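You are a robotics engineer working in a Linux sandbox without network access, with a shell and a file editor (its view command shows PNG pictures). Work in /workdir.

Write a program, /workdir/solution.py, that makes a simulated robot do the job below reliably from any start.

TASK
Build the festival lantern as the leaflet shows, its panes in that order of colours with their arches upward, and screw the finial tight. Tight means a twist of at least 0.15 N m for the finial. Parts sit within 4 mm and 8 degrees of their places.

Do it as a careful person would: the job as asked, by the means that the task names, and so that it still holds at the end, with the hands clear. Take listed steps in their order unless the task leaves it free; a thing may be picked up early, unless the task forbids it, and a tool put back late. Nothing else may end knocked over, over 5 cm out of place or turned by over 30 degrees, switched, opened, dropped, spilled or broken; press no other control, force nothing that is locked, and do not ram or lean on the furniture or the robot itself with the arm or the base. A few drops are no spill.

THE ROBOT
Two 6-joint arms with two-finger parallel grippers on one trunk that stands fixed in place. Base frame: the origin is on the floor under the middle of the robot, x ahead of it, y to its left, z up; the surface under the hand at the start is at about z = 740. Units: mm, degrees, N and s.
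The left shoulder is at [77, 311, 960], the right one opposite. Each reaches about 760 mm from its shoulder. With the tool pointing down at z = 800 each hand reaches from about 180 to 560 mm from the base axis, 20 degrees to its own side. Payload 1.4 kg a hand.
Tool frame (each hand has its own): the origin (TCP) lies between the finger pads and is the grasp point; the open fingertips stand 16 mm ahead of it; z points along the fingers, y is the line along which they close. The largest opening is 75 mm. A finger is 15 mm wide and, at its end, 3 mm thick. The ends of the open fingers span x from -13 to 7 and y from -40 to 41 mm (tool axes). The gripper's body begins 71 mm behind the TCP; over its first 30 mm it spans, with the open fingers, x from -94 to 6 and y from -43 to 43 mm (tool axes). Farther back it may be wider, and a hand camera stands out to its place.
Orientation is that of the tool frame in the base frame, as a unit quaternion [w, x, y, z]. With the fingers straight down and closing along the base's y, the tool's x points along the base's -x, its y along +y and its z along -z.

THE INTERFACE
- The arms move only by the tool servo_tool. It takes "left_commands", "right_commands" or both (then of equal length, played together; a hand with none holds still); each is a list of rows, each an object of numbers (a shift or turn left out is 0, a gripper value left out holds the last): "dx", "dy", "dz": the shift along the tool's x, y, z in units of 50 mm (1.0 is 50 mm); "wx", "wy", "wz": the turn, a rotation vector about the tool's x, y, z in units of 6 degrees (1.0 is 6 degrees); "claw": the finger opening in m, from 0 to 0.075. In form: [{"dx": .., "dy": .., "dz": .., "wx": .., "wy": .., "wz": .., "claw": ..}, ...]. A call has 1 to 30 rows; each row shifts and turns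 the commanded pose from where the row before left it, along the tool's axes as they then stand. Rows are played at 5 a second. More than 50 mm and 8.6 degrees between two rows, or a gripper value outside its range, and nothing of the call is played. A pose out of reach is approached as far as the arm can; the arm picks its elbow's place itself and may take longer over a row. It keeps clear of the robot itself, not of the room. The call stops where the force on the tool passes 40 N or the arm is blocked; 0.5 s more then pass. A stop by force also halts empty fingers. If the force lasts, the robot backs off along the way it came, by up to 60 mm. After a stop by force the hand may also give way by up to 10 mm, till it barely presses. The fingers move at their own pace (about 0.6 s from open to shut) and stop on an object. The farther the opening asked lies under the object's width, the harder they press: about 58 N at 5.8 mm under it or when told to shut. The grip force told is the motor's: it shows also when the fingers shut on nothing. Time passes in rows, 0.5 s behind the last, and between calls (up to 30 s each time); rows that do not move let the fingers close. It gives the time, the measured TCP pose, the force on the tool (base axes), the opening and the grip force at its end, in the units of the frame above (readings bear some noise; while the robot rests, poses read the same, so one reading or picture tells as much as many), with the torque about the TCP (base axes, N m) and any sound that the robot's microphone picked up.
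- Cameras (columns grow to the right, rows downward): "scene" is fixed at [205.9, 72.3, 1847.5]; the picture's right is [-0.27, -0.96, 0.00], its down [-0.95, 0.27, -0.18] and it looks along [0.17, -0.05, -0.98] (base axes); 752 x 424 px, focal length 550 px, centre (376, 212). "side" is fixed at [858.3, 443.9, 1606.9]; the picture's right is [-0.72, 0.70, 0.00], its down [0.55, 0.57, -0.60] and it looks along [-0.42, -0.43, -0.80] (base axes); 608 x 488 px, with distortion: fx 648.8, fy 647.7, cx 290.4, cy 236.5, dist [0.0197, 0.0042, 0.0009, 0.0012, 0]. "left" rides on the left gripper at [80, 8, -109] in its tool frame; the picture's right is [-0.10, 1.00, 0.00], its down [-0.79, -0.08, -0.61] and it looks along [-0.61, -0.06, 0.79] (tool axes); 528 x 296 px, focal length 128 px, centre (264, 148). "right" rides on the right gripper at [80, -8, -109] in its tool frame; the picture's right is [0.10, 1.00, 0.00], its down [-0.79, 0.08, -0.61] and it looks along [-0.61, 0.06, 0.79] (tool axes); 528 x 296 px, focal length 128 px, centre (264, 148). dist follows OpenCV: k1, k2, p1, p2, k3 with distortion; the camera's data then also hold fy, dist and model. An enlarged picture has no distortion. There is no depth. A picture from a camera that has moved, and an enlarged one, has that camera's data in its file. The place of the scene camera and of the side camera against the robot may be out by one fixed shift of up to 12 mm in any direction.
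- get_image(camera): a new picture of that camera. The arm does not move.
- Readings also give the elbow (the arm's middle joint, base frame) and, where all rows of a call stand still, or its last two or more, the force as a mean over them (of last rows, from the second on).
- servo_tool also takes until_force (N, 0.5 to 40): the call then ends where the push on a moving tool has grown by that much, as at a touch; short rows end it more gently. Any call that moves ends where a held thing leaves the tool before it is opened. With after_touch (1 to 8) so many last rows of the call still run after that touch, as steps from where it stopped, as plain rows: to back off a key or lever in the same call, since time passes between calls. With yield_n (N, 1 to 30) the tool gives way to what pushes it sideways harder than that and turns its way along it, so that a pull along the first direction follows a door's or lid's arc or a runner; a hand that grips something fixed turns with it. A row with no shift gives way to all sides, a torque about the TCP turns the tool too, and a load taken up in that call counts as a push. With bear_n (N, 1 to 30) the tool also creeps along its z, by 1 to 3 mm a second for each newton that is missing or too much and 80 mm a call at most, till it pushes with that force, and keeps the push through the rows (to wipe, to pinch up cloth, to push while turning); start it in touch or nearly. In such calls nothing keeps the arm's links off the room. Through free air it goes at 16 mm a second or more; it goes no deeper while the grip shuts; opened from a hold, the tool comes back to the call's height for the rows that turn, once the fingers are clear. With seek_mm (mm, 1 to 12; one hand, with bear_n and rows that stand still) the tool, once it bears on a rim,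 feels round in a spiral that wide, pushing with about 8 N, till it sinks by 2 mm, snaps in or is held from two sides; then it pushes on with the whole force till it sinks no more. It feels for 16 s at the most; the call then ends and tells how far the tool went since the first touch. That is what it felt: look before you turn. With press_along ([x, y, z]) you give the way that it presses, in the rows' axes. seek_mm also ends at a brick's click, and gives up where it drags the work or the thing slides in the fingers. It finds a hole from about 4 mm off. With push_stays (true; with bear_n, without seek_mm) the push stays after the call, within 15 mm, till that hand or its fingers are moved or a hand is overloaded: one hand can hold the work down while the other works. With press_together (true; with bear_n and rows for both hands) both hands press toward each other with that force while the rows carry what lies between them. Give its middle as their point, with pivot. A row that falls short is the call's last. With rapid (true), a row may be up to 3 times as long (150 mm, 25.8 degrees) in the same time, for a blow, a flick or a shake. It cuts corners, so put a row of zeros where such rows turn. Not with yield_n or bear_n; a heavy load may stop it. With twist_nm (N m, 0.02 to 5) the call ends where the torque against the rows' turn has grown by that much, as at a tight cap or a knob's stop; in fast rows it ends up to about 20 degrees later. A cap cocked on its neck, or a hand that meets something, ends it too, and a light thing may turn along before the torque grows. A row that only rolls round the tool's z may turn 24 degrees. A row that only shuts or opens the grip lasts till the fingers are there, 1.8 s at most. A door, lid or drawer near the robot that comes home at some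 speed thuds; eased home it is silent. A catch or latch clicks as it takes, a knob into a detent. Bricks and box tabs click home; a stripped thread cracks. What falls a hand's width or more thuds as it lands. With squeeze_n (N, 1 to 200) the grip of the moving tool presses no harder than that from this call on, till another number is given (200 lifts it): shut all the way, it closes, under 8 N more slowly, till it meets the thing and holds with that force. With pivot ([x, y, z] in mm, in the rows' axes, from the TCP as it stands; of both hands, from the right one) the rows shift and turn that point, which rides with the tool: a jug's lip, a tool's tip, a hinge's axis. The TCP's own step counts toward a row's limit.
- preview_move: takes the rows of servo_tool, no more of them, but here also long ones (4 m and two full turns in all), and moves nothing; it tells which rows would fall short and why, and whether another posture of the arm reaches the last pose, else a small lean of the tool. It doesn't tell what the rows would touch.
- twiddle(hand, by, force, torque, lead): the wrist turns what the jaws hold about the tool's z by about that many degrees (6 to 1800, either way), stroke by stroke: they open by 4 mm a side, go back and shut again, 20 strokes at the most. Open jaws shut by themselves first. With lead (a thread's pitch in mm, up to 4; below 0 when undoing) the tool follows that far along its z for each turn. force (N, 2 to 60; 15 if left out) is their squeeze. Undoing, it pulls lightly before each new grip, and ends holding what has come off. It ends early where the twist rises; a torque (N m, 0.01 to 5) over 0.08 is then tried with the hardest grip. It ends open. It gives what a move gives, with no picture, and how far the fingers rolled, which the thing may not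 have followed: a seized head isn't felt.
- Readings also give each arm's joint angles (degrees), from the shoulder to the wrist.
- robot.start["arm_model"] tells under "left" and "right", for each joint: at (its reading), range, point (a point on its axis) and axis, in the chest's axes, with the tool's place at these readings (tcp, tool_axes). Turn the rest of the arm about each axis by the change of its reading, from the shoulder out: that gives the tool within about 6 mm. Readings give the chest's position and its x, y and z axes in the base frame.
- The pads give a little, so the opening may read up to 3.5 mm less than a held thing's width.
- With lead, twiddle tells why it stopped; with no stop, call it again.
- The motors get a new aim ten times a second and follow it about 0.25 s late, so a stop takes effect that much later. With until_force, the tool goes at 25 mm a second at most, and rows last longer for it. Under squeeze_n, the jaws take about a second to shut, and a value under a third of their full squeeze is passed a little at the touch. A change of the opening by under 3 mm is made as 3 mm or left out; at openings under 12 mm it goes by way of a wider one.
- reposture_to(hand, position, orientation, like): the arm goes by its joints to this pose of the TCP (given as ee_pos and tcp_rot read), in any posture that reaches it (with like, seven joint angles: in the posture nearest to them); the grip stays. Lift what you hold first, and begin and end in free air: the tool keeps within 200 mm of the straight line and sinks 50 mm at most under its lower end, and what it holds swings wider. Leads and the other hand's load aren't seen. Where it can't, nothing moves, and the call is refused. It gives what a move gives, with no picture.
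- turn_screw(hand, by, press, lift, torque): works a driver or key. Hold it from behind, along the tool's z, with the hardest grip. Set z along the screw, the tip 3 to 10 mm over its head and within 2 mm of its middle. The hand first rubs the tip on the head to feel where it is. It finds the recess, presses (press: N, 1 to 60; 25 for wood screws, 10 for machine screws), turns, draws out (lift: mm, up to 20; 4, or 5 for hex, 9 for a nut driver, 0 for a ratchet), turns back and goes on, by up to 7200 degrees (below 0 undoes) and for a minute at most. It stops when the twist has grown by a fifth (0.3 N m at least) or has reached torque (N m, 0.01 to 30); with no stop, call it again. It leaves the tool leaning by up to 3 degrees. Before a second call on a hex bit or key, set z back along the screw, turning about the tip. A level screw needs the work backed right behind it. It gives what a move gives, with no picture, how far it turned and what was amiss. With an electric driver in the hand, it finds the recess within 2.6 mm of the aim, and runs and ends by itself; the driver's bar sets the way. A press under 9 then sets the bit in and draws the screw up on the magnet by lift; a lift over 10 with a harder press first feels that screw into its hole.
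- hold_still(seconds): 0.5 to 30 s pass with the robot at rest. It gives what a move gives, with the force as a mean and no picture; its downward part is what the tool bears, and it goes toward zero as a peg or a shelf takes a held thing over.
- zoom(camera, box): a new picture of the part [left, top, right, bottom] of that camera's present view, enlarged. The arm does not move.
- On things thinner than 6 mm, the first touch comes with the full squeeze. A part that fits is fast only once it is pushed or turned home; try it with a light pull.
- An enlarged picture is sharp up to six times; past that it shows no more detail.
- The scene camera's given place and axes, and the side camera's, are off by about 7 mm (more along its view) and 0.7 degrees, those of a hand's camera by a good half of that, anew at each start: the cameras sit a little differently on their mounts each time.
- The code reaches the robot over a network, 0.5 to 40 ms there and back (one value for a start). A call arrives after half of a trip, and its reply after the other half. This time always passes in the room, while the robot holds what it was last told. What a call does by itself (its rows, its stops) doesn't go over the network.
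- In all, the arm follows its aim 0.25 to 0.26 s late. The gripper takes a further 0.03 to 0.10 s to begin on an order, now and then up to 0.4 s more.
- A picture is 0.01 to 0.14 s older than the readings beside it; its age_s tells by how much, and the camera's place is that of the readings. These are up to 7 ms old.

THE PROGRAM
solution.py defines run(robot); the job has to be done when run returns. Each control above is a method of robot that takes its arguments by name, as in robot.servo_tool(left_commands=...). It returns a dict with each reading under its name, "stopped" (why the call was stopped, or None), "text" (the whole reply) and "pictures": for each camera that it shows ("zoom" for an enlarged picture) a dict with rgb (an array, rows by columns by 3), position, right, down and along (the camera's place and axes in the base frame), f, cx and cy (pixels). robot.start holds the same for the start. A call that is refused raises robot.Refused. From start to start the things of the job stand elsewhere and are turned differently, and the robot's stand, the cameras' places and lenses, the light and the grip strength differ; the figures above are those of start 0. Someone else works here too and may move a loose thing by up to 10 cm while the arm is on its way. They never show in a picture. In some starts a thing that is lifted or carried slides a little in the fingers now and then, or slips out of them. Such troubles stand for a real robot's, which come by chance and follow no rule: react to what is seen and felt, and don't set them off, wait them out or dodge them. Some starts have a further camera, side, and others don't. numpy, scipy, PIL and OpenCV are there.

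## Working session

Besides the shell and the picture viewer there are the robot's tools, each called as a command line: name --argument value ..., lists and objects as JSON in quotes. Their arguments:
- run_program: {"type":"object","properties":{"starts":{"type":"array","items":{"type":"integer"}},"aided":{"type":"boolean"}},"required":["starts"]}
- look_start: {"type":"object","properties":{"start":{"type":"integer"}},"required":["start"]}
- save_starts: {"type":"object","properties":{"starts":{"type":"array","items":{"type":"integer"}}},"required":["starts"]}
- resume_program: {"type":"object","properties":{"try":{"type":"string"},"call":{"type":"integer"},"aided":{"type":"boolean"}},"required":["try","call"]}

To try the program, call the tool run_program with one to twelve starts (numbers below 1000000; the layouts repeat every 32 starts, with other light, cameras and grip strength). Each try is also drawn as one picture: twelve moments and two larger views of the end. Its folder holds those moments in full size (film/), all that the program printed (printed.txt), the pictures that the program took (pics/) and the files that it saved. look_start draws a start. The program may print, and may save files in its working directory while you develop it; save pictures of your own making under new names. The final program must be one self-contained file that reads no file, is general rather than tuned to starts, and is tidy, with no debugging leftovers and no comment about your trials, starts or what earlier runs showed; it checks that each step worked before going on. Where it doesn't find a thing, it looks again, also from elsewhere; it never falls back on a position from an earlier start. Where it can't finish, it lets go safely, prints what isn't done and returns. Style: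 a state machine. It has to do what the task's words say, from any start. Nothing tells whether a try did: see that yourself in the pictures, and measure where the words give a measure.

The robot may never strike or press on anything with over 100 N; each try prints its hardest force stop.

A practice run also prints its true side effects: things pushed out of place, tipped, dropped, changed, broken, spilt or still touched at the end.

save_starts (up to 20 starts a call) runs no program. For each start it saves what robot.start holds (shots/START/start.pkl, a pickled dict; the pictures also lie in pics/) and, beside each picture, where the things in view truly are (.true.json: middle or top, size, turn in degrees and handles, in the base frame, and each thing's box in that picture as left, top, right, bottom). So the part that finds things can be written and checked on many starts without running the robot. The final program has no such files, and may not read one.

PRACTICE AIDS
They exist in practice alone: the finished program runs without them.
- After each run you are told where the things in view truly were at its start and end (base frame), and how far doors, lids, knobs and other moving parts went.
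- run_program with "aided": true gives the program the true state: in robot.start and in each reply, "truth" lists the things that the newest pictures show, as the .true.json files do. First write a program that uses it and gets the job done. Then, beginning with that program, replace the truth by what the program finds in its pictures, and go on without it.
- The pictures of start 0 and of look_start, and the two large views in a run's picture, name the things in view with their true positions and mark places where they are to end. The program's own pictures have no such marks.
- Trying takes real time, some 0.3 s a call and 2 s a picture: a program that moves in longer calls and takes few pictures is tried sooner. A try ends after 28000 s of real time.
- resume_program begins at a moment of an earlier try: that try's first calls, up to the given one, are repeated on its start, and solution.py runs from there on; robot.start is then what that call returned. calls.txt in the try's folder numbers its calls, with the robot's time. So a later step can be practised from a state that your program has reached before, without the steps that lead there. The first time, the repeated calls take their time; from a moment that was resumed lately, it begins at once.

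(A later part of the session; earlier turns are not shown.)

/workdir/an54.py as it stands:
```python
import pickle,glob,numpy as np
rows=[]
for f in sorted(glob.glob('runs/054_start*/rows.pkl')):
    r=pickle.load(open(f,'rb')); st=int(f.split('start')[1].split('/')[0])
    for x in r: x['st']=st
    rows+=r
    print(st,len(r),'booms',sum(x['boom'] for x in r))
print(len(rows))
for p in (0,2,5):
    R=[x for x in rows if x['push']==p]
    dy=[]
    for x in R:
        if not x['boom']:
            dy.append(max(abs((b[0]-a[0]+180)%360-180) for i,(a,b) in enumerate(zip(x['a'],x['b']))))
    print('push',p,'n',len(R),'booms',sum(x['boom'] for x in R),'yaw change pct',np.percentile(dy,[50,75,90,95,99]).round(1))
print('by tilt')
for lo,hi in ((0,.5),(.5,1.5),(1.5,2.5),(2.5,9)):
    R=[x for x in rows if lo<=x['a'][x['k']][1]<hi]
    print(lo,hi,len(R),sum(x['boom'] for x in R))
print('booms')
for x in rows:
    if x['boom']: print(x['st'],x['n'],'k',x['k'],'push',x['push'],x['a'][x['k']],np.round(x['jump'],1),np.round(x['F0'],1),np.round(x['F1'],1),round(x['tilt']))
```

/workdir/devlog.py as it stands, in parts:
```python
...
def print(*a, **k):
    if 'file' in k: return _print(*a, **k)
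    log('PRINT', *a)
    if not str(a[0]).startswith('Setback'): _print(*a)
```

```bash
cd /workdir && cat src/h_arm.py
```

```text
# ---------------------------------------------------------------------------- cameras and arms

class Setback(Exception):
    """A step has not worked out."""


class Eye:
    """One of the robot's cameras."""

    def __init__(self, robot, name):
        picture = robot.start['pictures'][name]
        axes = squared(np.c_[picture['right'], picture['down'], picture['along']])
        self.robot, self.name, self.body = robot, name, Body(name, T=pose(picture['position'], axes))
        self.balances = []
        self.wide = self.view(picture)

    def view(self, picture, wide=True):
        balance = mat_colour(picture['rgb']) if wide else None
        if balance is not None:
            self.balances.append(balance)
        return View(picture, self.body, np.median(self.balances, 0) if self.balances else USUAL_MAT)

    def look(self):
        self.wide = self.view(self.robot.get_image(camera=self.name)['pictures'][self.name])
        return self.wide

    def zoom(self, point, radius):
        """An enlarged view of what lies within a radius of a point."""
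        size = self.wide.size
        far = max(carry(inverse(self.body.world), point)[2], 30.0)
        half = size * np.clip(radius * self.wide.f / far / size[1], 1 / 12, 0.49)
        middle = np.clip(self.wide.project(point) + 0.5, half, size - half)
        reply = self.robot.zoom(camera=self.name, box=[float(each) for each in np.r_[middle - half, middle + half]])
        return self.view(reply['pictures']['zoom'], wide=False)


def match_fingertips(view, hand):
    """Moves a hand's camera till the fingertips fit its view, against the table or the mat. Tells whether they do."""
    camera, tips = view.camera, Body('fingertips', hand.solids[2::3], parent=hand)
    given, outcomes = camera.T, [(0.6, camera.T)]
    for material in ('backdrop', 'mat'):
        camera.T = given
        scene = [hand, Body('backdrop', [Hull(box((-900, -900, 100), (900, 900, 110)), material)], parent=hand)]
        match = Match([view], scene, {camera: [3.5, 3.5, 3.5, 0.35, 0.35, 0.35]}, [36, 24, 16, 10, 6, 4], [tips], 3.0)
        outcomes.append((match.support()[1], camera.T))
    camera.T = max(outcomes, key=lambda outcome: outcome[0])[1]
    return camera.T is not given


class Arm:
    """An arm: where its hand truly is, and how to send it somewhere.

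    The readings miss some faults: offsets of the joints, their sag under weight, play in the wrist, and the
    true places of the arm's foot and of its fingers. Each look through the hand's camera tells more about them.
    """

    FAULTS = np.r_[0.4, 0.45, 0.1, 2.2, 1.5, 1.6, 0.05, 0.05, 0.35, 0.9, 0.35, 0.05,
                   16, 12, 16, 0.4, 1.0, 0.7, 0.5, 0.5, 0.5, 0.2, 0.2, 0.2]
    DRIFT = np.r_[0.05, 0.03, 0.03, 0.08, 0.08, 0.08, np.zeros(6), 0.25, 0.25, 0.25, np.zeros(9)]
    PLAY = 11   # the fault that is the first joint's play
    FRICTION = np.r_[0.03, 0.12, 0.06, 0.10, 0.10, 0.10]     # how far each motor trails its aim
    SOFTNESS = np.r_[0.17, 0.17, 0.12, 4.2, 4.2, 6.0]        # and how much farther for each N m
    ROW = ('dx', 'dy', 'dz', 'wx', 'wy', 'wz')

    def __init__(self, robot, side):
        start = robot.start
        self.robot, self.side, self.outward = robot, side, 1 if side == 'left' else -1
        chest = pose(start['chest position'], squared(np.transpose(start['chest axes'])))
        self.linkage = Linkage(start['arm_model'][side], chest)
        self.tool, self.load, self.ready = Body('hand', T=self.reading_in(start)), None, False
        self.eye = Eye(robot, side)
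        self.eye.body.attach(self.tool)
        self.eye.body.solids = CAMERA_SOLIDS
        self.board, self.faults, self.spread = np.eye(4), np.zeros(len(self.FAULTS)), np.diag(self.FAULTS ** 2)
        self.faults[self.PLAY] = 0.12
        self.sense, self.sag = np.zeros(6), np.zeros(6)     # which way each joint last went; how far it rests off its aim
        self.push, self.rub = 0.0, 4.0      # how hard the fingers are to press downward; the force that friction feigns
        self.note(start)
        self.aim = self.read

    def find_fingertips(self):
        """Finds where the hand's camera sits, from the fingertips in its picture. Tells whether they show well."""
        self.eye.look()
        view = self.eye.zoom(carry(self.tool.T, [-10, 0, 0]), 42)
        self.ready = match_fingertips(view, self.tool)
        return self.ready

    # where the hand is

    def reading_in(self, reply):
        return pose(reply[self.side + '_ee_pos'], Rotation.from_quat(np.roll(reply[self.side + '_tcp_rot'], -1)).as_matrix())

    def note(self, reply):
        self.read, self.stopped = self.reading_in(reply), reply.get('stopped')
        if f'{self.side} hand out of reach' in reply.get('text', ''):
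            self.stopped = self.stopped or 'out of reach'
        self.gap = reply[self.side + '_finger_gap']
        self.force, self.torque = np.array(reply[self.side + '_ft_force']), np.array(reply[self.side + '_torque'])
        self.tool.solids = hand_solids(round(self.gap))
        self.locate()

    def locate(self):
        root = pose(self.linkage.root)
        self.foot = inverse(self.board) @ root @ from_step(self.faults[12:18]) @ inverse(root)
        self.fingers = from_step(self.faults[18:])
        self.joints = self.linkage.solve(self.read, clip=True)
        self.joints = self.joints + self.give(self.joints) @ self.faults[:12]
        self.tool.T = self.pose_at(self.joints)

    def levers(self, joints):
        """The levers on each joint of weights at the upper arm, the forearm, the wrist, the gripper and the pads."""
        T, points, axes = self.linkage.chain(joints)
        middles = np.r_[(points[1:3] + points[2:4]) / 2, points[4:5], carry(T, [[-44, 0, -100], PADS[:3, 3]])]
        levers = (np.cross(UP, middles - points[:, None]) * axes[:, None]).sum(-1)
        return levers * (np.arange(6)[:, None] <= [1, 2, 3, 5, 5])

    def give(self, joints):
        """How far the joints stand from their readings for one unit of each of their faults."""
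        load = self.levers(joints) @ [1.0, 1.0, 0.6, 0.9, -self.push / 9.81] / 100
        return np.c_[np.eye(6), np.diag(load)[:, 1:5], np.diag(np.tanh(10 * load))[:, 3], -np.diag(self.sense)[:, 0]]

    def lead(self, joints, push):
        """How far the motors' aims must lie beyond these joint angles for the fingers to press downward so hard."""
        return self.SOFTNESS * self.levers(joints)[:, -1] * push / 1000

    def twist_about(self, point):
        """The torque on the hand about the upright through a point."""
        return self.torque[2] + np.cross(self.tool.T[:3, 3] - point, self.force)[2] / 1000

    def pose_at(self, joints):
        return self.foot @ self.linkage.chain(joints)[0] @ self.fingers

    def joints_for(self, T):
        return self.linkage.solve(inverse(self.foot) @ T @ inverse(self.fingers))

    def margin(self, joints):
        return self.linkage.margin(joints - self.faults[:6])

    def bones(self, joints):
        """The tool's pose at these joint angles, and points along the middle of the forearm and the wrist."""
        T, points, _ = self.linkage.chain(joints)
        T = self.foot @ T @ self.fingers
        elbow, wrist, hinge = carry(self.foot, points[2:5])
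        crossing = carry(T, self.linkage.crossing)
        return T, np.r_[np.linspace(elbow, wrist, 8)[3:], np.linspace(wrist, crossing, 3)[1:],
                        np.linspace(crossing, crossing + 75 * unit(hinge - crossing), 3)[1:]]

    def distance(self, way, other):
        """How near to the other arm this one comes along a way, from middle to middle."""
        def points(arm, joints):
            T, links = arm.bones(joints)
            return np.r_[links, carry(T, [(0, 0, 0), (-70, 0, -80), (-20, 0, -80), (-45, 0, -160), (80, 0, -120)])]

        theirs = points(other, other.joints)
        return min(np.linalg.norm(points(self, joints)[:, None] - theirs, axis=2).min() for joints in way)

    def reading_for(self, joints):
        """What the joints read when they stand at these angles."""
        nearly = joints - self.give(joints) @ self.faults[:12]
        return joints - self.give(nearly) @ self.faults[:12]

    def effects(self):
        """How the hand's pose, in its own frame, depends on the faults."""
        T, points, axes = self.linkage.chain(self.joints)
        points, axes = np.r_[points, [self.linkage.root] * 3], np.r_[axes, np.eye(3)]
        turns = np.c_[np.radians(np.cross(axes, T[:3, 3] - points)) @ T[:3, :3], axes @ T[:3, :3]].T
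        return np.c_[turns[:, :6] @ self.give(self.joints), np.r_[T[:3, :3].T, np.zeros((3, 3))], turns[:, 6:], np.eye(6)]

    def doubt(self, wobble=1.0):
        """The covariance of the hand's pose before a look."""
        self.spread = self.spread + np.diag((wobble * self.DRIFT) ** 2)
        return self.effects() @ self.spread @ self.effects().T

    def learn(self, seen, doubt):
        """Takes in the pose of the hand that a look has shown, and its covariance."""
        effects = self.effects()
        before = effects @ self.spread @ effects.T
        gain = self.spread @ effects.T @ np.linalg.inv(before)
        for _ in range(2):
            self.locate()
            self.faults = self.faults + gain @ to_step(inverse(self.tool.T) @ seen)
        self.spread = self.spread - gain @ (before - doubt) @ gain.T
        self.locate()

    # moving it

    def play(self, readings, claw=None, **options):
        """Aims the tool at one pose after another, a row each if it is near. Tells whether all rows were played."""
        aims = [self.aim]
        for goal in readings:
            start, (far, angle) = aims[-1], apart(aims[-1], goal)
            count = math.ceil(max(far / 48, angle / 8.3, 0.1))
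            aims += [between(start, goal, (k + 1) / count) for k in range(count)]
        steps = [to_step(inverse(a) @ b) / [50, 50, 50, 6, 6, 6] for a, b in zip(aims, aims[1:])]
        rows = [dict(zip(self.ROW, map(float, step))) for step in steps]
        if claw is not None:
            rows[max(len(rows) - 6, 0)]['claw'] = float(np.clip(claw, 0, 75)) / 1000
        for first in range(0, len(rows), 30):
            self.note(self.robot.servo_tool(**{self.side + '_commands': rows[first:first + 30]}, **options))
            if self.stopped:
                self.resume()
                return False
            self.aim = aims[min(first + 30, len(rows))]
        return True

    def resume(self):
        """Takes up the aim anew after a stop, once the hand has come to rest."""
        stopped = self.stopped
        self.note(self.robot.servo_tool(**{self.side + '_commands': [dict.fromkeys(self.ROW, 0.0)] * 3}))
        self.aim, self.push, self.stopped = self.read, 0.0, stopped

    def aims_for(self, way, push):
        """The aims that take the joints along a way, with a lead for their friction, their play and the push."""
        aims = []
        for before, joints, self.push in zip([self.joints] + way, way, np.linspace(self.push, push, len(way) + 1)[1:]):
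            self.sense = np.clip(self.sense + (joints - before) / 0.08, -1, 1)
            self.sag = self.sag * math.exp(-np.abs(joints - before).max() / 60)
            lead = self.sense * self.FRICTION + self.sag + self.lead(joints, self.push)
            aims.append(self.linkage.chain(self.reading_for(joints) + lead)[0])
        return aims

    def follow(self, way, claw=None, free=True, push=0.0):
        """Moves by these joint angles, ending with this push; free tells that nothing is touched on the way."""
        start, aims = self.aim, self.aims_for(way, push)
        self.play(aims + aims[-1:] * (3 if push else 1), claw)
        trouble = self.stopped
        if norm(self.force) > (12 + 2 * self.rub if free else push + 25) or 'force' in (trouble or ''):
            trouble = trouble or 'it has touched something'
            reached = int(np.argmin([apart(aim, self.read)[0] for aim in aims]))
            self.play(([start] + aims)[reached::-1][:5] + [([start] + aims)[max(reached - 4, 0)]])
        if trouble:
            raise Setback(f'the {self.side} arm was stopped: {trouble}')
        if free and apart(self.aim, self.read)[0] > 9:  # farther than a free hand trails: the robot has moved the aim
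            self.aim, self.sag = pose(self.read[:3, 3], self.aim[:3, :3]), np.zeros(6)
        elif free:
            trail = self.linkage.solve(self.aim, True) - self.linkage.solve(self.read, True)
            sag = 0.4 * self.sag + 0.6 * (trail - self.sense * self.FRICTION)
            self.sag = sag / max(1.0, np.abs(sag).max() / 3)
            self.rub += 0.2 * (norm(self.force) - self.rub)

    def line(self, end, pace):
        """Joint angles along the straight line to a pose, as far as the arm reaches; and by how much it falls short."""
        far, angle = apart(self.tool.T, end)
        length = max(far, 4.5 * angle, 0.01)
        count = math.ceil(length / pace)
        way = self.joints_for(np.array([between(self.tool.T, end, (k + 1) / count) for k in range(count)]))
        way = way[np.minimum.accumulate(self.margin(way)) >= min(0, self.margin(self.joints) - 2)]
        return list(way), length * (1 - len(way) / count)

    def glide(self, T, pace=8.0, free=True, push=0.0, slack=5.0):
        """Moves straight to a pose. At the edge of the arm's reach it may fall short by the slack."""
        way, shortfall = self.line(T, pace)
        if shortfall > slack:
            raise Setback(f'the {self.side} arm cannot reach there')
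        self.follow(way or [self.joints], free=free, push=push)

    def shift_aim(self, shift):
        """Moves a hand that something holds back by a little, so that it goes on pulling as it does."""
        self.play([shifted(self.aim, self.board[:3, :3] @ shift)] * 3)

    def withdraw(self, shift):
        """Takes the open hand away by a shift, or by as much of it as the arm can."""
        self.glide(shifted(self.tool.T, shift), slack=np.inf)

    def grips(self, width, excess=1.2):
        """Whether the fingers are shut on something of this width, or wider by an excess."""
        return max(0.8, width - 4.5) < self.gap < width + excess

    def open(self, gap):
        self.push = 0.0
        self.play([self.aim] * 3, gap)

    def shut(self, squeeze):
        self.play([self.aim] * 6, 0, squeeze_n=squeeze)
```

```bash
cd /workdir && cat >> an54.py <<'E'
import collections
for p in (0,2,5):
    print(p,collections.Counter(x['a'][x['k']][2] for x in rows if x['push']==p),collections.Counter(x['a'][x['k']][1] for x in rows if x['push']==p))
E
python3 an54.py | tail -3; for k in 193 194 195 200 202 203 204 205; do echo == $k; grep -n -i -E "setback|Not done|BOOM|boom|Traceback|Error" runs/054_start$k/log.txt | cut -c1-170 | head -24; done
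```

```text
0 Counter({818.0: 414, 819.0: 77, 820.0: 14, 821.0: 2}) Counter({0: 428, 1: 79})
2 Counter({818.0: 522, 819.0: 8, 820.0: 1}) Counter({0: 462, 1: 69})
5 Counter({818.0: 517, 819.0: 2}) Counter({0: 315, 1: 190, 2: 13, 3: 1})
== 193
397:[ 443  419.8] LAB BOOM 5.0 [(-120.0, 0, 818.0), (-130.0, 0, 818.0), (-115.0, 0, 818.0)] [None, None, None] [12.1 -0.1  0.1]
567:[ 629  600.3] SETBACK fetch the pillar is not where it was
568:[ 629  600.3] PRINT Setback: the pillar is not where it was
587:[ 643  629.7] SETBACK fetch the pillar is not where it was
588:[ 643  629.7] PRINT Setback: the pillar is not where it was
734:[ 802  803.1] LAB BOOM 5.0 [(-141.0, 0, 818.0), (-173.0, 0, 818.0), (-164.0, 2, 819.0)] [None, None, None] [-0.3  0.1  0.1]
850:[1010 1032.2] SETBACK search the pillar is not to be seen
851:[1010 1032.2] PRINT Setback: the pillar is not to be seen
882:[1068 1094.0] SETBACK search the pillar is not to be seen
883:[1068 1094.0] PRINT Setback: the pillar is not to be seen
888:[1070 1098.7] PRINT Not done: pillar, pillar, pillar
== 194
858:[1020  984.6] LAB BOOM 2.0 [(-130.0, 0, 818.0), (-120.0, 0, 818.0), (-115.0, 0, 818.0)] [None, (-116.0, 0, 818.0), None] [ 4.5 -0.4  1.5]
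953:[1116 1113.6] SETBACK carry the pillar has slid in the fingers
954:[1116 1113.6] PRINT Setback: the pillar has slid in the fingers
1043:[1192 1201.8] SETBACK carry the right arm was stopped: stopped in row 5 (right hand): the held thing left the tool; the commanded pose is now the measured one
1044:[1192 1201.8] PRINT Setback: the right arm was stopped: stopped in row 5 (right hand): the held thing left the tool; the commanded pose is now the measured one
== 195
114:[ 138  118.5] SETBACK fit the holder does not go in
115:[ 138  118.5] PRINT Setback: the holder does not go in
875:[1030  917.6] LAB boom at shut [None, None, (-111.0, 1, 818.0)]
1189:[1405 1241.6] LAB BOOM 5.0 [(-122.0, 0, 818.0), (-112.0, 2, 818.0), (-111.0, 0, 818.0)] [None, None, None] [16.5 -2.  -1. ]
== 200
537:[ 624  570.4] LAB boom at shut [(-131.0, 0, 818.0), (-120.0, 0, 818.0), (-116.0, 6, 819.0)]
651:[ 751  703.8] SETBACK check the pillar does not sit in its place
652:[ 751  703.8] PRINT Setback: the pillar does not sit in its place
1045:[1161 1121.5] LAB boom at shut [None, None, (162.0, 2, 818.0)]
1284:[1415 1396.7] SETBACK fetch the pillar has slid in the fingers
1285:[1415 1396.7] PRINT Setback: the pillar has slid in the fingers
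1461:[1619 1600.5] LAB BOOM 5.0 [(-155.0, 0, 818.0), (-152.0, 0, 818.0), (-141.0, 2, 818.0)] [None, None, None] [17.3 -2.6 -2. ]
1590:[1765 1785.4] SETBACK fetch the fingers have missed the pillar
1591:[1765 1785.4] PRINT Setback: the fingers have missed the pillar
1642:[1817 1843.5] SETBACK fetch the pillar has slid in the fingers
1643:[1817 1843.5] PRINT Setback: the pillar has slid in the fingers
== 202
508:[ 584  545.1] LAB boom at shut [None, None, (-127.0, 1, 818.0)]
743:[ 860  808.5] LAB boom at shut [None, (-118.0, 1, 819.0), None]
825:[ 955  923.8] SETBACK carry the right arm was stopped: stopped in row 6 (right hand): the held thing left the tool; the commanded pose is now the measured one
826:[ 955  923.8] PRINT Setback: the right arm was stopped: stopped in row 6 (right hand): the held thing left the tool; the commanded pose is now the measured one
920:[1046 1023.7] SETBACK fit the pillar does not go home
921:[1046 1023.7] PRINT Setback: the pillar does not go home
== 203
54:[  57   84.0] SETBACK carry the left arm was stopped: stopped in row 8 (left hand): the held thing left the tool; the commanded pose is now the measured one
55:[  57   84.0] PRINT Setback: the left arm was stopped: stopped in row 8 (left hand): the held thing left the tool; the commanded pose is now the measured one
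364:[ 394  375.6] LAB BOOM 5.0 [(-120.0, 0, 818.0), (-129.0, 0, 818.0), (-120.0, 2, 818.0)] [None, (-143.0, 3, 819.0), (-117.0, 3, 819.0)] [14.  -0.4 -0.9]
426:[ 470  488.2] SETBACK fetch the hand has no room for the pillar
427:[ 470  488.2] PRINT Setback: the hand has no room for the pillar
442:[ 479  500.1] SETBACK fetch the hand has no room for the pillar
443:[ 479  500.1] PRINT Setback: the hand has no room for the pillar
458:[ 488  512.2] SETBACK fetch the hand has no room for the pillar
459:[ 488  512.2] PRINT Setback: the hand has no room for the pillar
502:[ 524  547.2] SETBACK carry the hand has no room for the pillar
503:[ 524  547.2] PRINT Setback: the hand has no room for the pillar
831:[ 904  887.4] LAB BOOM 5.0 [(-93.0, 0, 818.0), (-104.0, 0, 818.0), (-107.0, 1, 818.0)] [None, None, None] [19.3  1.   0.4]
999:[1082 1053.6] SETBACK fetch the pillar is not where it was
1000:[1082 1053.6] PRINT Setback: the pillar is not where it was
1027:[1106 1079.8] SETBACK fetch the pillar has slid in the fingers
1028:[1106 1079.8] PRINT Setback: the pillar has slid in the fingers
1159:[1253 1229.6] LAB BOOM 5.0 [(-53.0, 0, 818.0), (43.0, 0, 818.0), (-148.0, 2, 818.0)] [(-56.0, 1, 818.0), None, None] [17.3 -5.  -3.5]
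1263:[1364 1349.8] SETBACK fetch the fingers have missed the pillar
1264:[1364 1349.8] PRINT Setback: the fingers have missed the pillar
1471:[1614 1552.5] LAB BOOM 0.0 [(-59.0, 0, 818.0), (61.0, 0, 818.0), (-122.0, 1, 818.0)] [(-59.0, 4, 820.0), None, (-167.0, 3, 819.0)] [-1.5  0.6 -0.5]
== 204
117:[ 149  120.3] SETBACK fit the holder does not go in
118:[ 149  120.3] PRINT Setback: the holder does not go in
284:[ 307  247.4] SETBACK fetch the left arm was stopped: stopped in row 4 (left hand): the held thing left the tool; the commanded pose is now the measured one
285:[ 307  247.4] PRINT Setback: the left arm was stopped: stopped in row 4 (left hand): the held thing left the tool; the commanded pose is now the measured one
290:[ 310  247.4] SETBACK recover the pillar has slid in the fingers
291:[ 310  247.4] PRINT Setback: the pillar has slid in the fingers
316:[ 329  259.5] SETBACK fit the pillar has slid in the fingers
317:[ 329  259.5] PRINT Setback: the pillar has slid in the fingers
1635:[1972 1709.9] LAB BOOM 2.0 [(-113.0, 0, 818.0), (-102.0, 0, 818.0), (-115.0, 0, 818.0)] [None, None, None] [ 4.8 -0.8  0.6]
== 205
347:[ 372  335.2] LAB BOOM 5.0 [(-121.0, 0, 818.0), (-130.0, 0, 818.0), (-120.0, 2, 818.0)] [None, None, None] [13.9 -0.6  1.8]
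516:[ 554  538.5] SETBACK fetch the right arm was stopped: stopped in row 11 (right hand): the arm was blocked (forearm on something outside); the commanded pose is now t
517:[ 554  538.5] PRINT Setback: the right arm was stopped: stopped in row 11 (right hand): the arm was blocked (forearm on something outside); the commanded pose is now 
531:[ 562  550.8] SETBACK fetch the right arm was stopped: stopped in row 9 (right hand): the arm was blocked; the commanded pose is now the measured one
532:[ 562  550.8] PRINT Setback: the right arm was stopped: stopped in row 9 (right hand): the arm was blocked; the commanded pose is now the measured one
546:[ 570  562.7] SETBACK fetch the right arm was stopped: stopped in row 12 (right hand): the arm was blocked (forearm on something outside); the commanded pose is now t
547:[ 570  562.7] PRINT Setback: the right arm was stopped: stopped in row 12 (right hand): the arm was blocked (forearm on something outside); the commanded pose is now 
561:[ 578  576.2] SETBACK fetch the right arm was stopped: stopped in row 12 (right hand): the arm was blocked (forearm on something outside); the commanded pose is now t
562:[ 578  576.2] PRINT Setback: the right arm was stopped: stopped in row 12 (right hand): the arm was blocked (forearm on something outside); the commanded pose is now 
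576:[ 586  587.9] SETBACK fetch the right arm was stopped: stopped in row 10 (right hand): the arm was blocked (forearm on something outside); the commanded pose is now t
577:[ 586  587.9] PRINT Setback: the right arm was stopped: stopped in row 10 (right hand): the arm was blocked (forearm on something outside); the commanded pose is now 
591:[ 594  600.9] SETBACK fetch the right arm was stopped: stopped in row 11 (right hand): the arm was blocked (forearm on something outside); the commanded pose is now t
592:[ 594  600.9] PRINT Setback: the right arm was stopped: stopped in row 11 (right hand): the arm was blocked (forearm on something outside); the commanded pose is now 
606:[ 602  613.1] SETBACK fetch the right arm was stopped: stopped in row 8 (right hand): the arm was blocked; the commanded pose is now the measured one
607:[ 602  613.1] PRINT Setback: the right arm was stopped: stopped in row 8 (right hand): the arm was blocked; the commanded pose is now the measured one
621:[ 610  625.1] SETBACK fetch the right arm was stopped: stopped in row 11 (right hand): the arm was blocked; the commanded pose is now the measured one
622:[ 610  625.1] PRINT Setback: the right arm was stopped: stopped in row 11 (right hand): the arm was blocked; the commanded pose is now the measured one
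636:[ 618  638.4] SETBACK fetch the right arm was stopped: stopped in row 10 (right hand): the arm was blocked (forearm on something outside); the commanded pose is now t
637:[ 618  638.4] PRINT Setback: the right arm was stopped: stopped in row 10 (right hand): the arm was blocked (forearm on something outside); the commanded pose is now 
651:[ 626  650.3] SETBACK fetch the right arm was stopped: stopped in row 7 (right hand): the arm was blocked (forearm on something outside); the commanded pose is now th
652:[ 626  650.3] PRINT Setback: the right arm was stopped: stopped in row 7 (right hand): the arm was blocked (forearm on something outside); the commanded pose is now t
666:[ 634  662.0] SETBACK fetch the right arm was stopped: stopped in row 11 (right hand): the arm was blocked (forearm on something outside); the commanded pose is now t
667:[ 634  662.0] PRINT Setback: the right arm was stopped: stopped in row 11 (right hand): the arm was blocked (forearm on something outside); the commanded pose is now 
672:[ 636  664.8] PRINT Not done: pillar, pillar
```

```bash
cd /workdir && cat src/j_plan.py
```

```text
# ---------------------------------------------------------------------------- planning

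DOWN = np.diag([-1.0, 1.0, -1.0])   # fingers down, the camera toward the robot


@dataclasses.dataclass(frozen=True, eq=False)
class Grip:
    """A way to hold a part."""
    T: np.ndarray           # the tool's pose in the part's frame
    width: float
    cost: float
    squeeze: float = 30.0
    spare: float = 16.0     # how much wider than the part the fingers open to take it
    scrape: bool = False    # whether the fingertips have to touch the ground


def pinch(point, tilt, pad, spin=0):
    """The tool's pose that puts a place (x, z) of the pads on a point. A positive tilt lowers the camera's side."""
    rotation = turn([0, 0, spin]) @ DOWN @ turn([0, -tilt, 0])
    return pose(point - rotation @ [pad[0], 0, pad[1]], rotation)


@functools.cache
def grips_for(name):
    def fan(point, reach, width, tilts=range(-140, 141, 10), spin=0, cost=0.0, **more):
        point = point * UP if np.isscalar(point) else np.array(point)
        return [Grip(pinch(point, tilt, (0.8, reach), spin), width, cost + min(abs(tilt) / 45, 2) ** 2, **more)
                for tilt in tilts]

    if name in PANE_COLOURS:
        faces = [grip for aside, tilts in ((0, range(-30, 31, 10)), (8, range(25, 46, 5)), (14, range(40, 56, 5)))
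                 for grip in fan((0, aside, 79), 12, 4, tilts, 90, aside / 8, spare=14.0)]
        flat = [Grip(pinch((1.3 * side, 0, height), side * tilt, (6.7 if side * (tilt - 90) > 0 else -5.0, 16)), 47,
                     8 + abs(tilt - 90) / 20 + abs(height - 70) / 15, squeeze=25.0, spare=12.0, scrape=True)
                for side in (1, -1) for tilt in (45, 56, 62, 70, 80, 90, 105, 120, 135) for height in (70, 45, 20)]
        sides = [grip for height, tilts in ((76, range(-135, 136, 15)), (45, (-120, -90, -60, 60, 90, 120)), (15, (-120, -90, 90, 120)))
                 for grip in fan(height, 10, 47, tilts, cost=(76 - height) / 15, squeeze=25.0, spare=12.0)]
        return faces + sides + flat
    return {
        'holder': fan(11, 12, 46, spare=18.0),
        'candle': fan(22, 10, 38, spare=18.0),
        'pillar': fan(74, 6, 14.4) + [grip for height, width, cost in ((76, 14.4, 3), (56, 14.4, 4), (34, 14.4, 6), (20, 14.4, 10),
                                                                       (97, 7.8, 16), (5, 9, 18))
                                      for grip in fan(height, 13.5, width, range(-140, 141, 14), cost=cost)],
        'ring': [grip for spin in (90, 270) for grip in fan((58.4, 0, 7.5), 13.5, 25.2, range(-45, 46, 5), spin, squeeze=45.0)],
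        'dome': fan(63, 12, 17.6, range(-60, 61, 5), squeeze=45.0),
        'bead': fan(8.5, 12.5, 25.2, range(-140, 141, 5)),
        'finial': fan(9, 12.5, 25.5, range(-140, 141, 5), squeeze=40.0),
    }[name]


@functools.cache
def likenesses(name):
    """The turns about its own axis that leave a part looking the same."""
    return np.array([spun(angle) for angle in range(0, 360, 180 if name in PANE_COLOURS else 60 if name == 'ring' else 10)])


class Spot(Body):
    """Where a part rests or is to rest.

    mouth is how far it goes into what takes it, and play how far it can lie off the middle there.
    Each way lists shifts by which it can come and go. swivels tells that closing fingers can turn it to suit them.
    """

    def __init__(self, T, mouth=0.0, play=0.3, parent=None, ways=None, swivels=False):
        super().__init__('spot', (), T, parent)
        self.mouth, self.play, self.slot, self.swivels = mouth, play, ways is not None, swivels
        self.ways = ways or [[(mouth + 3) * UP, (mouth + 20) * UP]]

    def manners(self, grip, held):
        """The manners to take or leave a part here in a grip: (its offset while held, the fingers' opening, a cost)."""
        opening = grip.width + grip.spare
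        if self.slot and self.parent:   # a hand that leans inward reaches a farther slot
            leans = (0, 6, 10, 14, 18) if grip.width < 10 else ()
            return [(pose(rotation=turn([0, -lean, 0])), opening, lean / 2 + 5 * (lean > 0)) for lean in leans]
        manners = [(np.eye(4), opening, 0)]
        if not self.mouth:
            manners += [(pose(height * self.world[2, :3]), grip.width + 8, 8 + 2 * height) for height in (0, 2, 5)[:1 + 2 * held]]
        pad = pose(carry(grip.T, PADS[:3, 3]), self.world[:3, :3].T)
        for skew in (-46, -23, 23, 46) if self.swivels else ():
            span = (grip.width + 22 * abs(math.sin(math.radians(skew)))) / math.cos(math.radians(skew))
            manners.append((pad @ spun(skew) @ inverse(pad), span + 10, 6 + abs(skew) / 4))
        return manners

    def nearest(self, part):
        """The pose in which a part sits here that is nearest to the one it has."""
        return min(self.world @ likenesses(part.name), key=lambda T: apart(T, part.world)[1])

    def holds(self, part):
        """Whether a part sits here."""
        return (self.mouth > 0 and norm(part.world[:3, 3] - self.world[:3, 3]) < 3.5 + self.play
                and angle_between(part.world[:3, 2], self.world[:3, 2]) < (6 if part.name in PANE_COLOURS else 4))

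    def edge_on_from(self, eye):
        """Whether it is a slot whose pane would show only its edge from a place."""
        return self.slot and abs(unit(eye - self.world[:3, 3]) @ self.world[:3, 0]) < 0.28


@dataclasses.dataclass(frozen=True, eq=False)
class Stance:
    """How a hand holds a part at a spot."""
    arm: Arm
    grip: Grip
    spot: Spot
    offset: np.ndarray      # the part's pose in the spot's frame
    opening: float          # how wide the fingers open there
    way: list               # the shifts by which it comes and goes
    home: np.ndarray        # the last shift of the hand, which stands a leaning pane upright
    back: np.ndarray        # the shift by which the open hand comes and goes
    cost: float

    @property
    def seat(self):
        return self.spot.world @ self.offset

    @property
    def tool(self):
        return self.seat @ self.grip.T


def free_stands(room, part):
    """The stands that would take a part."""
    stands = PILLAR_STANDS if part.name == 'pillar' else PANE_STANDS if part.name in PANE_COLOURS else []
    others = np.concatenate([carry(other.world, other.skin) for other in room.parts if other is not part])
    return [Spot(T, 12) for T in stands if np.linalg.norm(others - T[:3, 3] - 12 * UP, axis=1).min() > 6 + part.half_width]


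class Planner:
    """Finds hands, grips and stances for one part, among the other things as they stand."""

    def __init__(self, room, arms, part, lenient=False):
        """A lenient planner uses up the reserve that a strict one leaves for how things truly turn out."""
        self.room, self.arms, self.part = room, arms, part
        self.least_margin, self.least_room = (1.5, -0.7) if lenient else (3.5, 0.5)
        self.obstacles = room.obstacles(part)

    def reachable(self, arm, grip, spot):
        """The stances that the ground and the joints allow, with the cost of their postures; the cheapest first."""
        found = []
        for (offset, opening, extra), way in itertools.product(spot.manners(grip, arm.load is self.part), spot.ways):
            offsets = offset @ likenesses(self.part.name)
            corners = carry_each(spot.world @ offsets @ grip.T, hand_corners(opening))
            offsets = offsets[(corners[..., 2] - ground(corners)).min(1) > self.least_room - 0.2]
            if not len(offsets):
                continue
            tools = spot.world @ offsets @ grip.T
            home = carry(grip.T, PADS[:3, 3])[2] * (spot.world - spot.world @ offset)[:3, 2] * spot.slot
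            shifts = [home, home] + way + [8 * UP] * bool(home.any())
            poses, backs = np.repeat(tools[None], len(shifts), 0), 32 * unit(UP - tools[:, :3, 2])
            poses[..., :3, 3] += np.array(shifts)[:, None]
            poses[1, :, :3, 3] += backs
            joints = arm.joints_for(poses)
            margin = arm.margin(joints).min(0)
            bend = np.abs(joints[0, :, 4] - 90)     # at 90 degrees two of the wrist's axes fall in line
            cost = extra + 30 / np.maximum(margin, 1) + (bend / 45) ** 2 + (bend / 45) ** 8 / 1.5 + (joints[0, :, 5] / 90) ** 2
            cost += 7 * self.room.mishaps_near(tools)
            found += [(Stance(arm, grip, spot, offsets[i], opening, way, home, backs[i], cost[i]), joints[:, i])
                      for i in np.flatnonzero(margin > self.least_margin)]
        return sorted(found, key=lambda each: each[0].cost)

    def crowding(self, stance, joints):
        """The cost of how near to other things a stance brings the hand."""
        shut, wide = round(stance.grip.width), round(stance.opening)
        checks = [(joints[0], wide), (joints[0], shut), (joints[1], wide)] + [(posture, shut) for posture in joints[2:]]
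        least = Room.FAR
        for posture, gap in checks:
            below, around = self.room.clearance(stance.arm, posture, [Bulk.of_hand(gap)], self.obstacles)
            least = min(least, around)
            if min(below + 0.2, least) < self.least_room:
                return np.inf
        return 60 / (least + 1.5) - 60 / (Room.FAR + 1.5)

    def stance(self, arm, grip, spot, limit=np.inf):
        """The cheapest stance of a hand with a grip at a spot; None if there is none under the limit."""
        best = None
        for stance, joints in self.reachable(arm, grip, spot)[:14]:
            if stance.cost >= limit:
                break
            cost = stance.cost + self.crowding(stance, joints)
            if cost < limit:
                best, limit = dataclasses.replace(stance, cost=cost), cost
        return best

    def holds(self, spot):
        """The best stance at a spot for each hand and grip that has one."""
        stances = [self.stance(arm, grip, spot) for arm in self.arms for grip in grips_for(self.part.name)]
        return sorted(filter(None, stances), key=lambda stance: stance.cost + stance.grip.cost)

    def takes(self, spot):
        """The holds in which the part can be taken from a spot."""
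        return [hold for hold in self.holds(spot) if not (hold.grip.scrape and spot.mouth)]

    def link(self, holds, spot, limit=np.inf):
        """The cheapest way to have the part at a spot in one of these holds, as (cost, hold, stance at the spot)."""
        best = (limit, None, None)
        for hold in holds:
            cost = hold.cost + hold.grip.cost
            other = self.stance(hold.arm, hold.grip, spot, best[0] - cost)
            if other:
                best = (cost + other.cost, hold, other)
        return best

    def unhandiness(self, places):
        """How far places on the table are from where both hands work best."""
        return np.abs(places[..., 1]) / 6 + np.abs(places[..., :2] @ self.arms[0].board[0, :2] + self.arms[0].board[0, 3] - 390)

    def rests(self, anyhow=False):
        """Free spots where the part can be set down, the handiest first: as is best for it, or else anyhow."""
        part, stands = self.part, free_stands(self.room, self.part)
        obstacles, places = KDTree(self.obstacles[:, :2]), np.mgrid[-170:110:20, -560:400:20].reshape(2, -1).T
        around = places[:, None] + part.radius * np.array([(-1, -1), (-1, 1), (1, -1), (1, 1)])
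        free, chosen = obstacles.query(places)[0] - part.radius, []
        even = (np.ptp(ground(around), axis=1) == 0) & (free > 12 - 0.5 * part.radius)
        for place in places[even][np.argsort((self.unhandiness(places) - 2 * np.minimum(free, 60))[even])]:
            if len(chosen) < 6 and all(norm(place - other) > 60 for other in chosen):
                chosen.append(place)
        rotations = [] if stands else [UPRIGHT]
        if part.world[2, 2] < 0.5 and part.name not in ('ring', 'dome'):
            on_edge = part.name in PANE_COLOURS and abs(part.world[2, 0]) < 0.85
            sides = [LYING, LYING @ turn([0, 0, 90])] if on_edge else [LYING]
            rotations += [turn([0, 0, angle]) @ side for side in sides for angle in range(0, 360, 30)]
        if anyhow:
            sides = [part.world[:3, :3]] + [LYING] * (part.name == 'pillar')
            stands, rotations = [], [turn([0, 0, angle]) @ side for side in sides for angle in range(0, 360, 30)]
        poses = [part.resting(place, rotation) for place in chosen for rotation in rotations]
        return stands + [Spot(T) for T in poses if obstacles.query(carry(T, part.skin[::3])[:, :2])[0].min() > 12]

    def transfer(self, takes, goal, direct=True):
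        """The next move that brings the part to its goal, at once or by way of a rest: (cost, take, put)."""
        best = self.link(takes, goal) if direct else (np.inf, None, None)
        source = self.part.world
        puts = self.holds(goal) if takes and best[0] > DETOUR else []
        for rest in self.rests() if puts else []:
            if apart(rest.T, source)[0] > 25 or angle_between(rest.T[:3, 2], source[:3, 2]) > 15:
                more, onward, _ = self.link(puts, rest, best[0] - DETOUR / 2 - takes[0].cost)
                cost, take, put = self.link(takes, rest, best[0] - DETOUR / 2 - more) if onward else (0, None, None)
                if take and cost + more + DETOUR / 2 < best[0]:
                    best = (cost + more + DETOUR / 2, take, put)
        return best

    def next_move(self, takes, goal, direct=True):
        """As transfer; where that finds no way, a move toward a stand, or at least to a handier rest."""
        best = self.transfer(takes, goal, direct)
        if takes and not best[1] and self.part.world[2, 2] < 0.9:
            for stand in free_stands(self.room, self.part)[:3]:
                cost, take, put = self.transfer(takes, stand)
                best = min(best, (cost + 2 * DETOUR, take, put), key=lambda move: move[0])
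        for anyhow in () if self.part.steady else (False, True):
            for rest in self.rests(anyhow) if takes and not best[1] else []:
                cost, take, put = self.link(takes, rest, best[0] - 4 * DETOUR)
                if take and apart(rest.T, self.part.world)[0] > 40:
                    best = (cost + 4 * DETOUR, take, put)
        return best

    def nudges(self):
        """Pushes that shut fingers can give the resting part: (arm, the tool's pose at the start, its shift, the outcome)."""
        part, obstacles, bulks = self.part, KDTree(self.obstacles), [Bulk.of_hand(0)]
        skin = carry(part.world, part.skin)
        leeway = min(3.0, obstacles.query(skin[::3])[0].min()) - 1
        for arm in self.arms * 1200:
            along = polar(1, heading(part.world[:3, 2]) + 90 * RANDOM.integers(4) + RANDOM.uniform(-25, 25))
            aside = (skin - part.centre) @ np.cross(UP, along)
            band = skin[np.abs(aside - 0.75 * RANDOM.choice(aside)) < 4]
            contact, length = band[(band @ along).argmin()], RANDOM.uniform(20, 75)
            tips = contact + np.outer(np.linspace(-14, length - 6, 5), along)
            tips[:, 2] = ground(tips).max() + 0.5
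            azimuth = heading(contact - carry(arm.foot, arm.linkage.root)) + RANDOM.uniform(-60, 60)
            rotation = turn([0, 0, azimuth]) @ DOWN @ turn([0, -RANDOM.uniform(0, 60), 0]) @ turn([0, 0, RANDOM.normal(0, 45)])
            lowest = (hand_corners(0)[:4] @ rotation[2]).min()
            tools = poses_of(tips - (rotation @ [0.8, 0, 16]) * [1, 1, 0] - lowest * UP, rotation)
            joints = arm.joints_for(np.r_[[shifted(tools[0], 32 * unit(UP - rotation[:, 2]))], tools])
            if arm.margin(joints).min() < 4 or contact[2] < tips[0, 2] - 1:
                continue
            poses = pushed(part, contact, length * along)
            if heights(part, poses).min() < -1.5 or obstacles.query(carry_each(poses, part.skin[::3]))[0].min() < leeway:
                continue
            around = [np.r_[self.obstacles, skin]] * 2 + [self.obstacles] * 4
            rooms = (self.room.clearance(arm, posture, bulks, points) for posture, points in zip(joints, around))
            if all(below > 0 and beside > 2 for below, beside in rooms):
                yield arm, tools[0], tips[-1] - tips[0], part.resting(carry(poses[-1], part.middle), poses[-1, :3, :3])

    def best_nudge(self):
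        """The push after which the part is easiest to take, or None."""
        def merit(nudge):
            spot, place = Spot(nudge[-1]), carry(nudge[-1], self.part.middle)
            off_mat = np.maximum(np.r_[MAT_LOW - place[:2], place[:2] - MAT_HIGH] + 30, 0).max()
            free = np.linalg.norm(self.obstacles[:, :2] - place[:2], axis=1).min()
            return 40 * math.sqrt(len(self.holds(spot))) + min(free, 80) - self.unhandiness(place) / 3 - 2 * off_mat

        return max(itertools.islice(self.nudges(), 30), key=merit, default=None)


def pushed(part, contact, shift):
    """The poses through which a resting part slides when a point of it is pushed by a level shift."""
    poses, spread_of_weight = [part.world], 0.55 * part.radius
    for k in range(8):
        centre = carry(poses[-1], part.middle)
        lever = np.cross(UP, contact + shift * k / 8 - centre) / spread_of_weight
        step = np.linalg.solve(np.eye(3) + np.outer(lever, lever), shift / 8)
        poses.append(spun(math.degrees(lever @ step / spread_of_weight), centre + step) @ pose(-centre) @ poses[-1])
    return np.array(poses[1:])


DETOUR = 32.0       # from this cost on, a rest on the way is considered
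ELBOW_ROOM = 140.0  # how far the two arms keep apart, from middle to middle
STROKE_OPENING = 42 # how wide the fingers are when they swing back round the finial


def hand_corners(opening):
    """The corners of a hand that meet the ground first, in the tool's frame."""
    corners = (6.7, opening / 2 + 2.7, 16), (-5, opening / 2 + 2.7, 16), (-98, opening / 2 + 27, -50), (108, 25, -102), (108, 25, -140)
    return np.array([(x, side * y, z) for x, y, z in corners for side in (1, -1)])


def raised(arm, joints, height):
    """The joint angles that put the hand so much higher, leaning outward no more than its reach asks; or None."""
    T = shifted(arm.pose_at(joints), height * UP)
    axis = unit(np.cross(T[:3, 3] - carry(arm.foot, arm.linkage.root), UP))
    options = arm.joints_for(np.array([pose(T[:3, 3], turn(axis * lean) @ T[:3, :3]) for lean in range(0, 70, 2)]))
    enough = np.flatnonzero(arm.margin(options) >= min(5.0, arm.margin(joints)))
    return options[enough[0]] if len(enough) else None


def divided(arm, a, b, pace):
    """Joint angles from a to b, so close that the hand moves no more than pace from one to the next."""
    poses = [arm.pose_at(joints) for joints in np.linspace(a, b, 7)]
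    fastest = max(max(far, 4.2 * angle) for far, angle in map(apart, poses, poses[1:]))
    return list(np.linspace(a, b, math.ceil(6 * fastest / pace + 1e-6) + 1)[1:])


def route(room, arm, goal, gap):
    """A free way for an arm to these joint angles: up, across and down, as a list of joint angles for each row."""
    bulks = [Bulk.of_hand(round(gap))] + ([Bulk.of_load(arm.load)] if arm.load else [])
    obstacles = room.obstacles()

    def clearance(joints):
        return min(room.clearance(arm, joints, bulks, obstacles))

    def ladder(foot):
        rungs = [(foot, clearance(foot))]
        for height in range(20, 260, 20):
            rung = raised(arm, foot, height)
            if rung is None or np.abs(rung - rungs[-1][0]).max() > 30 or clearance(rung) < min(rungs[0][1] - 1.5, 1.0):
                break
            rungs.append((rung, clearance(rung)))
        return rungs

    def grope(rungs):
        """Carries a ladder on by small steps, each to where there is most room."""
        def merit(rung):
            return rung[1] + 0.3 * arm.pose_at(rung[0])[2, 3] + min(arm.margin(rung[0]), 8)

        for _ in range(24):
            last, room_left = rungs[-1]
            steps = last + RANDOM.normal(0, [0.4, 0.5, 0.8, 1.0, 1.0, 1.0], (24, 6)) * np.clip(room_left / 6, 0.8, 2.5)
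            steps = [(joints, clearance(joints)) for joints in steps[arm.margin(steps) > min(3, arm.margin(last))]]
            rungs.append(max(steps + rungs[-1:], key=merit))
        return rungs

    def crossing(up, down, need):
        for i, j in sorted(itertools.product(range(len(up)), range(len(down))), key=sum):
            across = divided(arm, up[i][0], down[j][0], 10.0) if min(up[i][1], down[j][1]) >= need else None
            if across is not None and all(clearance(across[k]) >= need for k in np.argsort(np.arange(len(across)) * 0.618 % 1)):
                legs = [(a[0], b[0], min(a[1], b[1])) for rungs in (up[:i + 1], down[j::-1]) for a, b in zip(rungs, rungs[1:])]
                way = [divided(arm, a, b, np.clip(1.5 * room_left, 7, 22)) for a, b, room_left in legs]
                way.insert(i, [up[i][0]] + divided(arm, up[i][0], down[j][0], 1.5 * need + 5) + [down[j][0]])
                return sum(way, [])
        return None

    ladders = ladder(arm.joints), ladder(goal)
    for need, groping in (15, False), (8, False), (3, False), (12, True), (3, False):
        way = crossing(*(map(grope, ladders) if groping else ladders), need)
        if way:
            return way
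    raise Setback(f'no free way for the {arm.side} arm')


def lookout(room, arm, worker, spot):
    """Joint angles from which an arm's camera sees a spot in the lantern, clear of the arm that works there; or None."""
    home = heading(carry(arm.foot, arm.linkage.root))
    bulks, obstacles = [Bulk.of_hand(75)], room.obstacles()
    for far, aside, tilt in itertools.product((320, 370, 430), (15, 0, 30, 45, 60, -15), (25, 15, 35)):
        azimuth = home - aside * arm.outward
        eye, rotation = polar(far, azimuth, 260), turn([0, 0, azimuth + 180]) @ DOWN @ turn([0, -tilt, 0])
        joints = arm.joints_for(pose(eye - rotation @ arm.eye.body.T[:3, 3], rotation))
        if (arm.margin(joints) > 5 and not spot.edge_on_from(eye) and arm.distance([joints], worker) > ELBOW_ROOM + 30
                and min(room.clearance(arm, joints, bulks, obstacles)) > 20):
            return joints
    return None


def viewpoints(room, arm, part):
    """Joint angles for up to two looks at a resting part, from sides that differ."""
    target, scene = part.centre, room.scene(part)
    marks = target + np.array([polar(0.6 * part.radius, angle) for angle in range(0, 360, 45)] + [np.zeros(3)])
    home = heading(carry(arm.foot, arm.linkage.root) - target)
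    options = []
    for aside, (rise, tilt), far in itertools.product(range(-75, 76, 25), ((70, 5), (55, 15), (55, 30), (42, 30), (42, 45)),
                                                      (0, 60, 140)):
        direction = polar(math.cos(math.radians(rise)), home + aside, math.sin(math.radians(rise)))
        eye = target + (160 + part.radius + far) * direction
        rotation = turn([0, 0, home + aside + 180]) @ DOWN @ turn([0, -tilt, 0])
        tool = pose(eye - rotation @ arm.eye.body.T[:3, 3], rotation)
        joints = arm.joints_for(tool)
        if arm.margin(joints) > 6:
            clear = cast(scene, eye, unit(marks - eye))[0] > np.linalg.norm(marks - eye, axis=1) - 22
            cost = far / 400 + (abs(abs(aside) - 35) + abs(rise - 50)) / 300 + room.mishaps_near(tool) / 2
            options.append((clear.mean() - cost + 0.15 * RANDOM.random(), direction, joints))
    bulks, obstacles, chosen = [Bulk.of_hand(75)], room.obstacles(), []
    for _, direction, joints in sorted(options, key=lambda option: -option[0]):
        if (len(chosen) < 2 and all(angle_between(direction, other) > 28 for other, _ in chosen)
                and min(room.clearance(arm, joints, bulks, obstacles)) > 20):
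            chosen.append((direction, joints))
    return [joints for _, joints in chosen]


def swing_range(room, arm, centre, hold, push):
    """How far a hand can swing to either side about the upright through a point, where it has this hold and push."""
    bulks, obstacles, ends = [Bulk.of_hand(STROKE_OPENING)], room.obstacles(), []
    for sense in (-1, 1):
        ends.append(0)
        for angle in range(0, 67, 6):
            joints = arm.joints_for(spun(sense * angle, centre) @ hold)
            if (arm.margin(joints) < 6 or arm.margin(joints + arm.lead(joints, push)) < 4
                    or min(room.clearance(arm, joints, bulks, obstacles)) < 2):
                break
            ends[-1] = sense * angle
    return ends


def best_strokes(room, arms, centre, push):
    """The hand and the hold that can turn the finial farthest in one stroke, and the two ends of that stroke."""
    options = []
    for arm, tilt in itertools.product(arms, (50, 45, 55, 40, 60, 65)):
        outward = heading(centre - carry(arm.foot, arm.linkage.root))
        hold = spun(outward) @ pinch(10 * UP, tilt, (0.8, 12.5))
        low, high = swing_range(room, arm, centre, hold, push)
        options.append((min(high - low, 120) - abs(tilt - 50) - 3 * arms.index(arm), arm, hold, low, high))
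    return max(options, key=lambda option: option[0])[1:]
```

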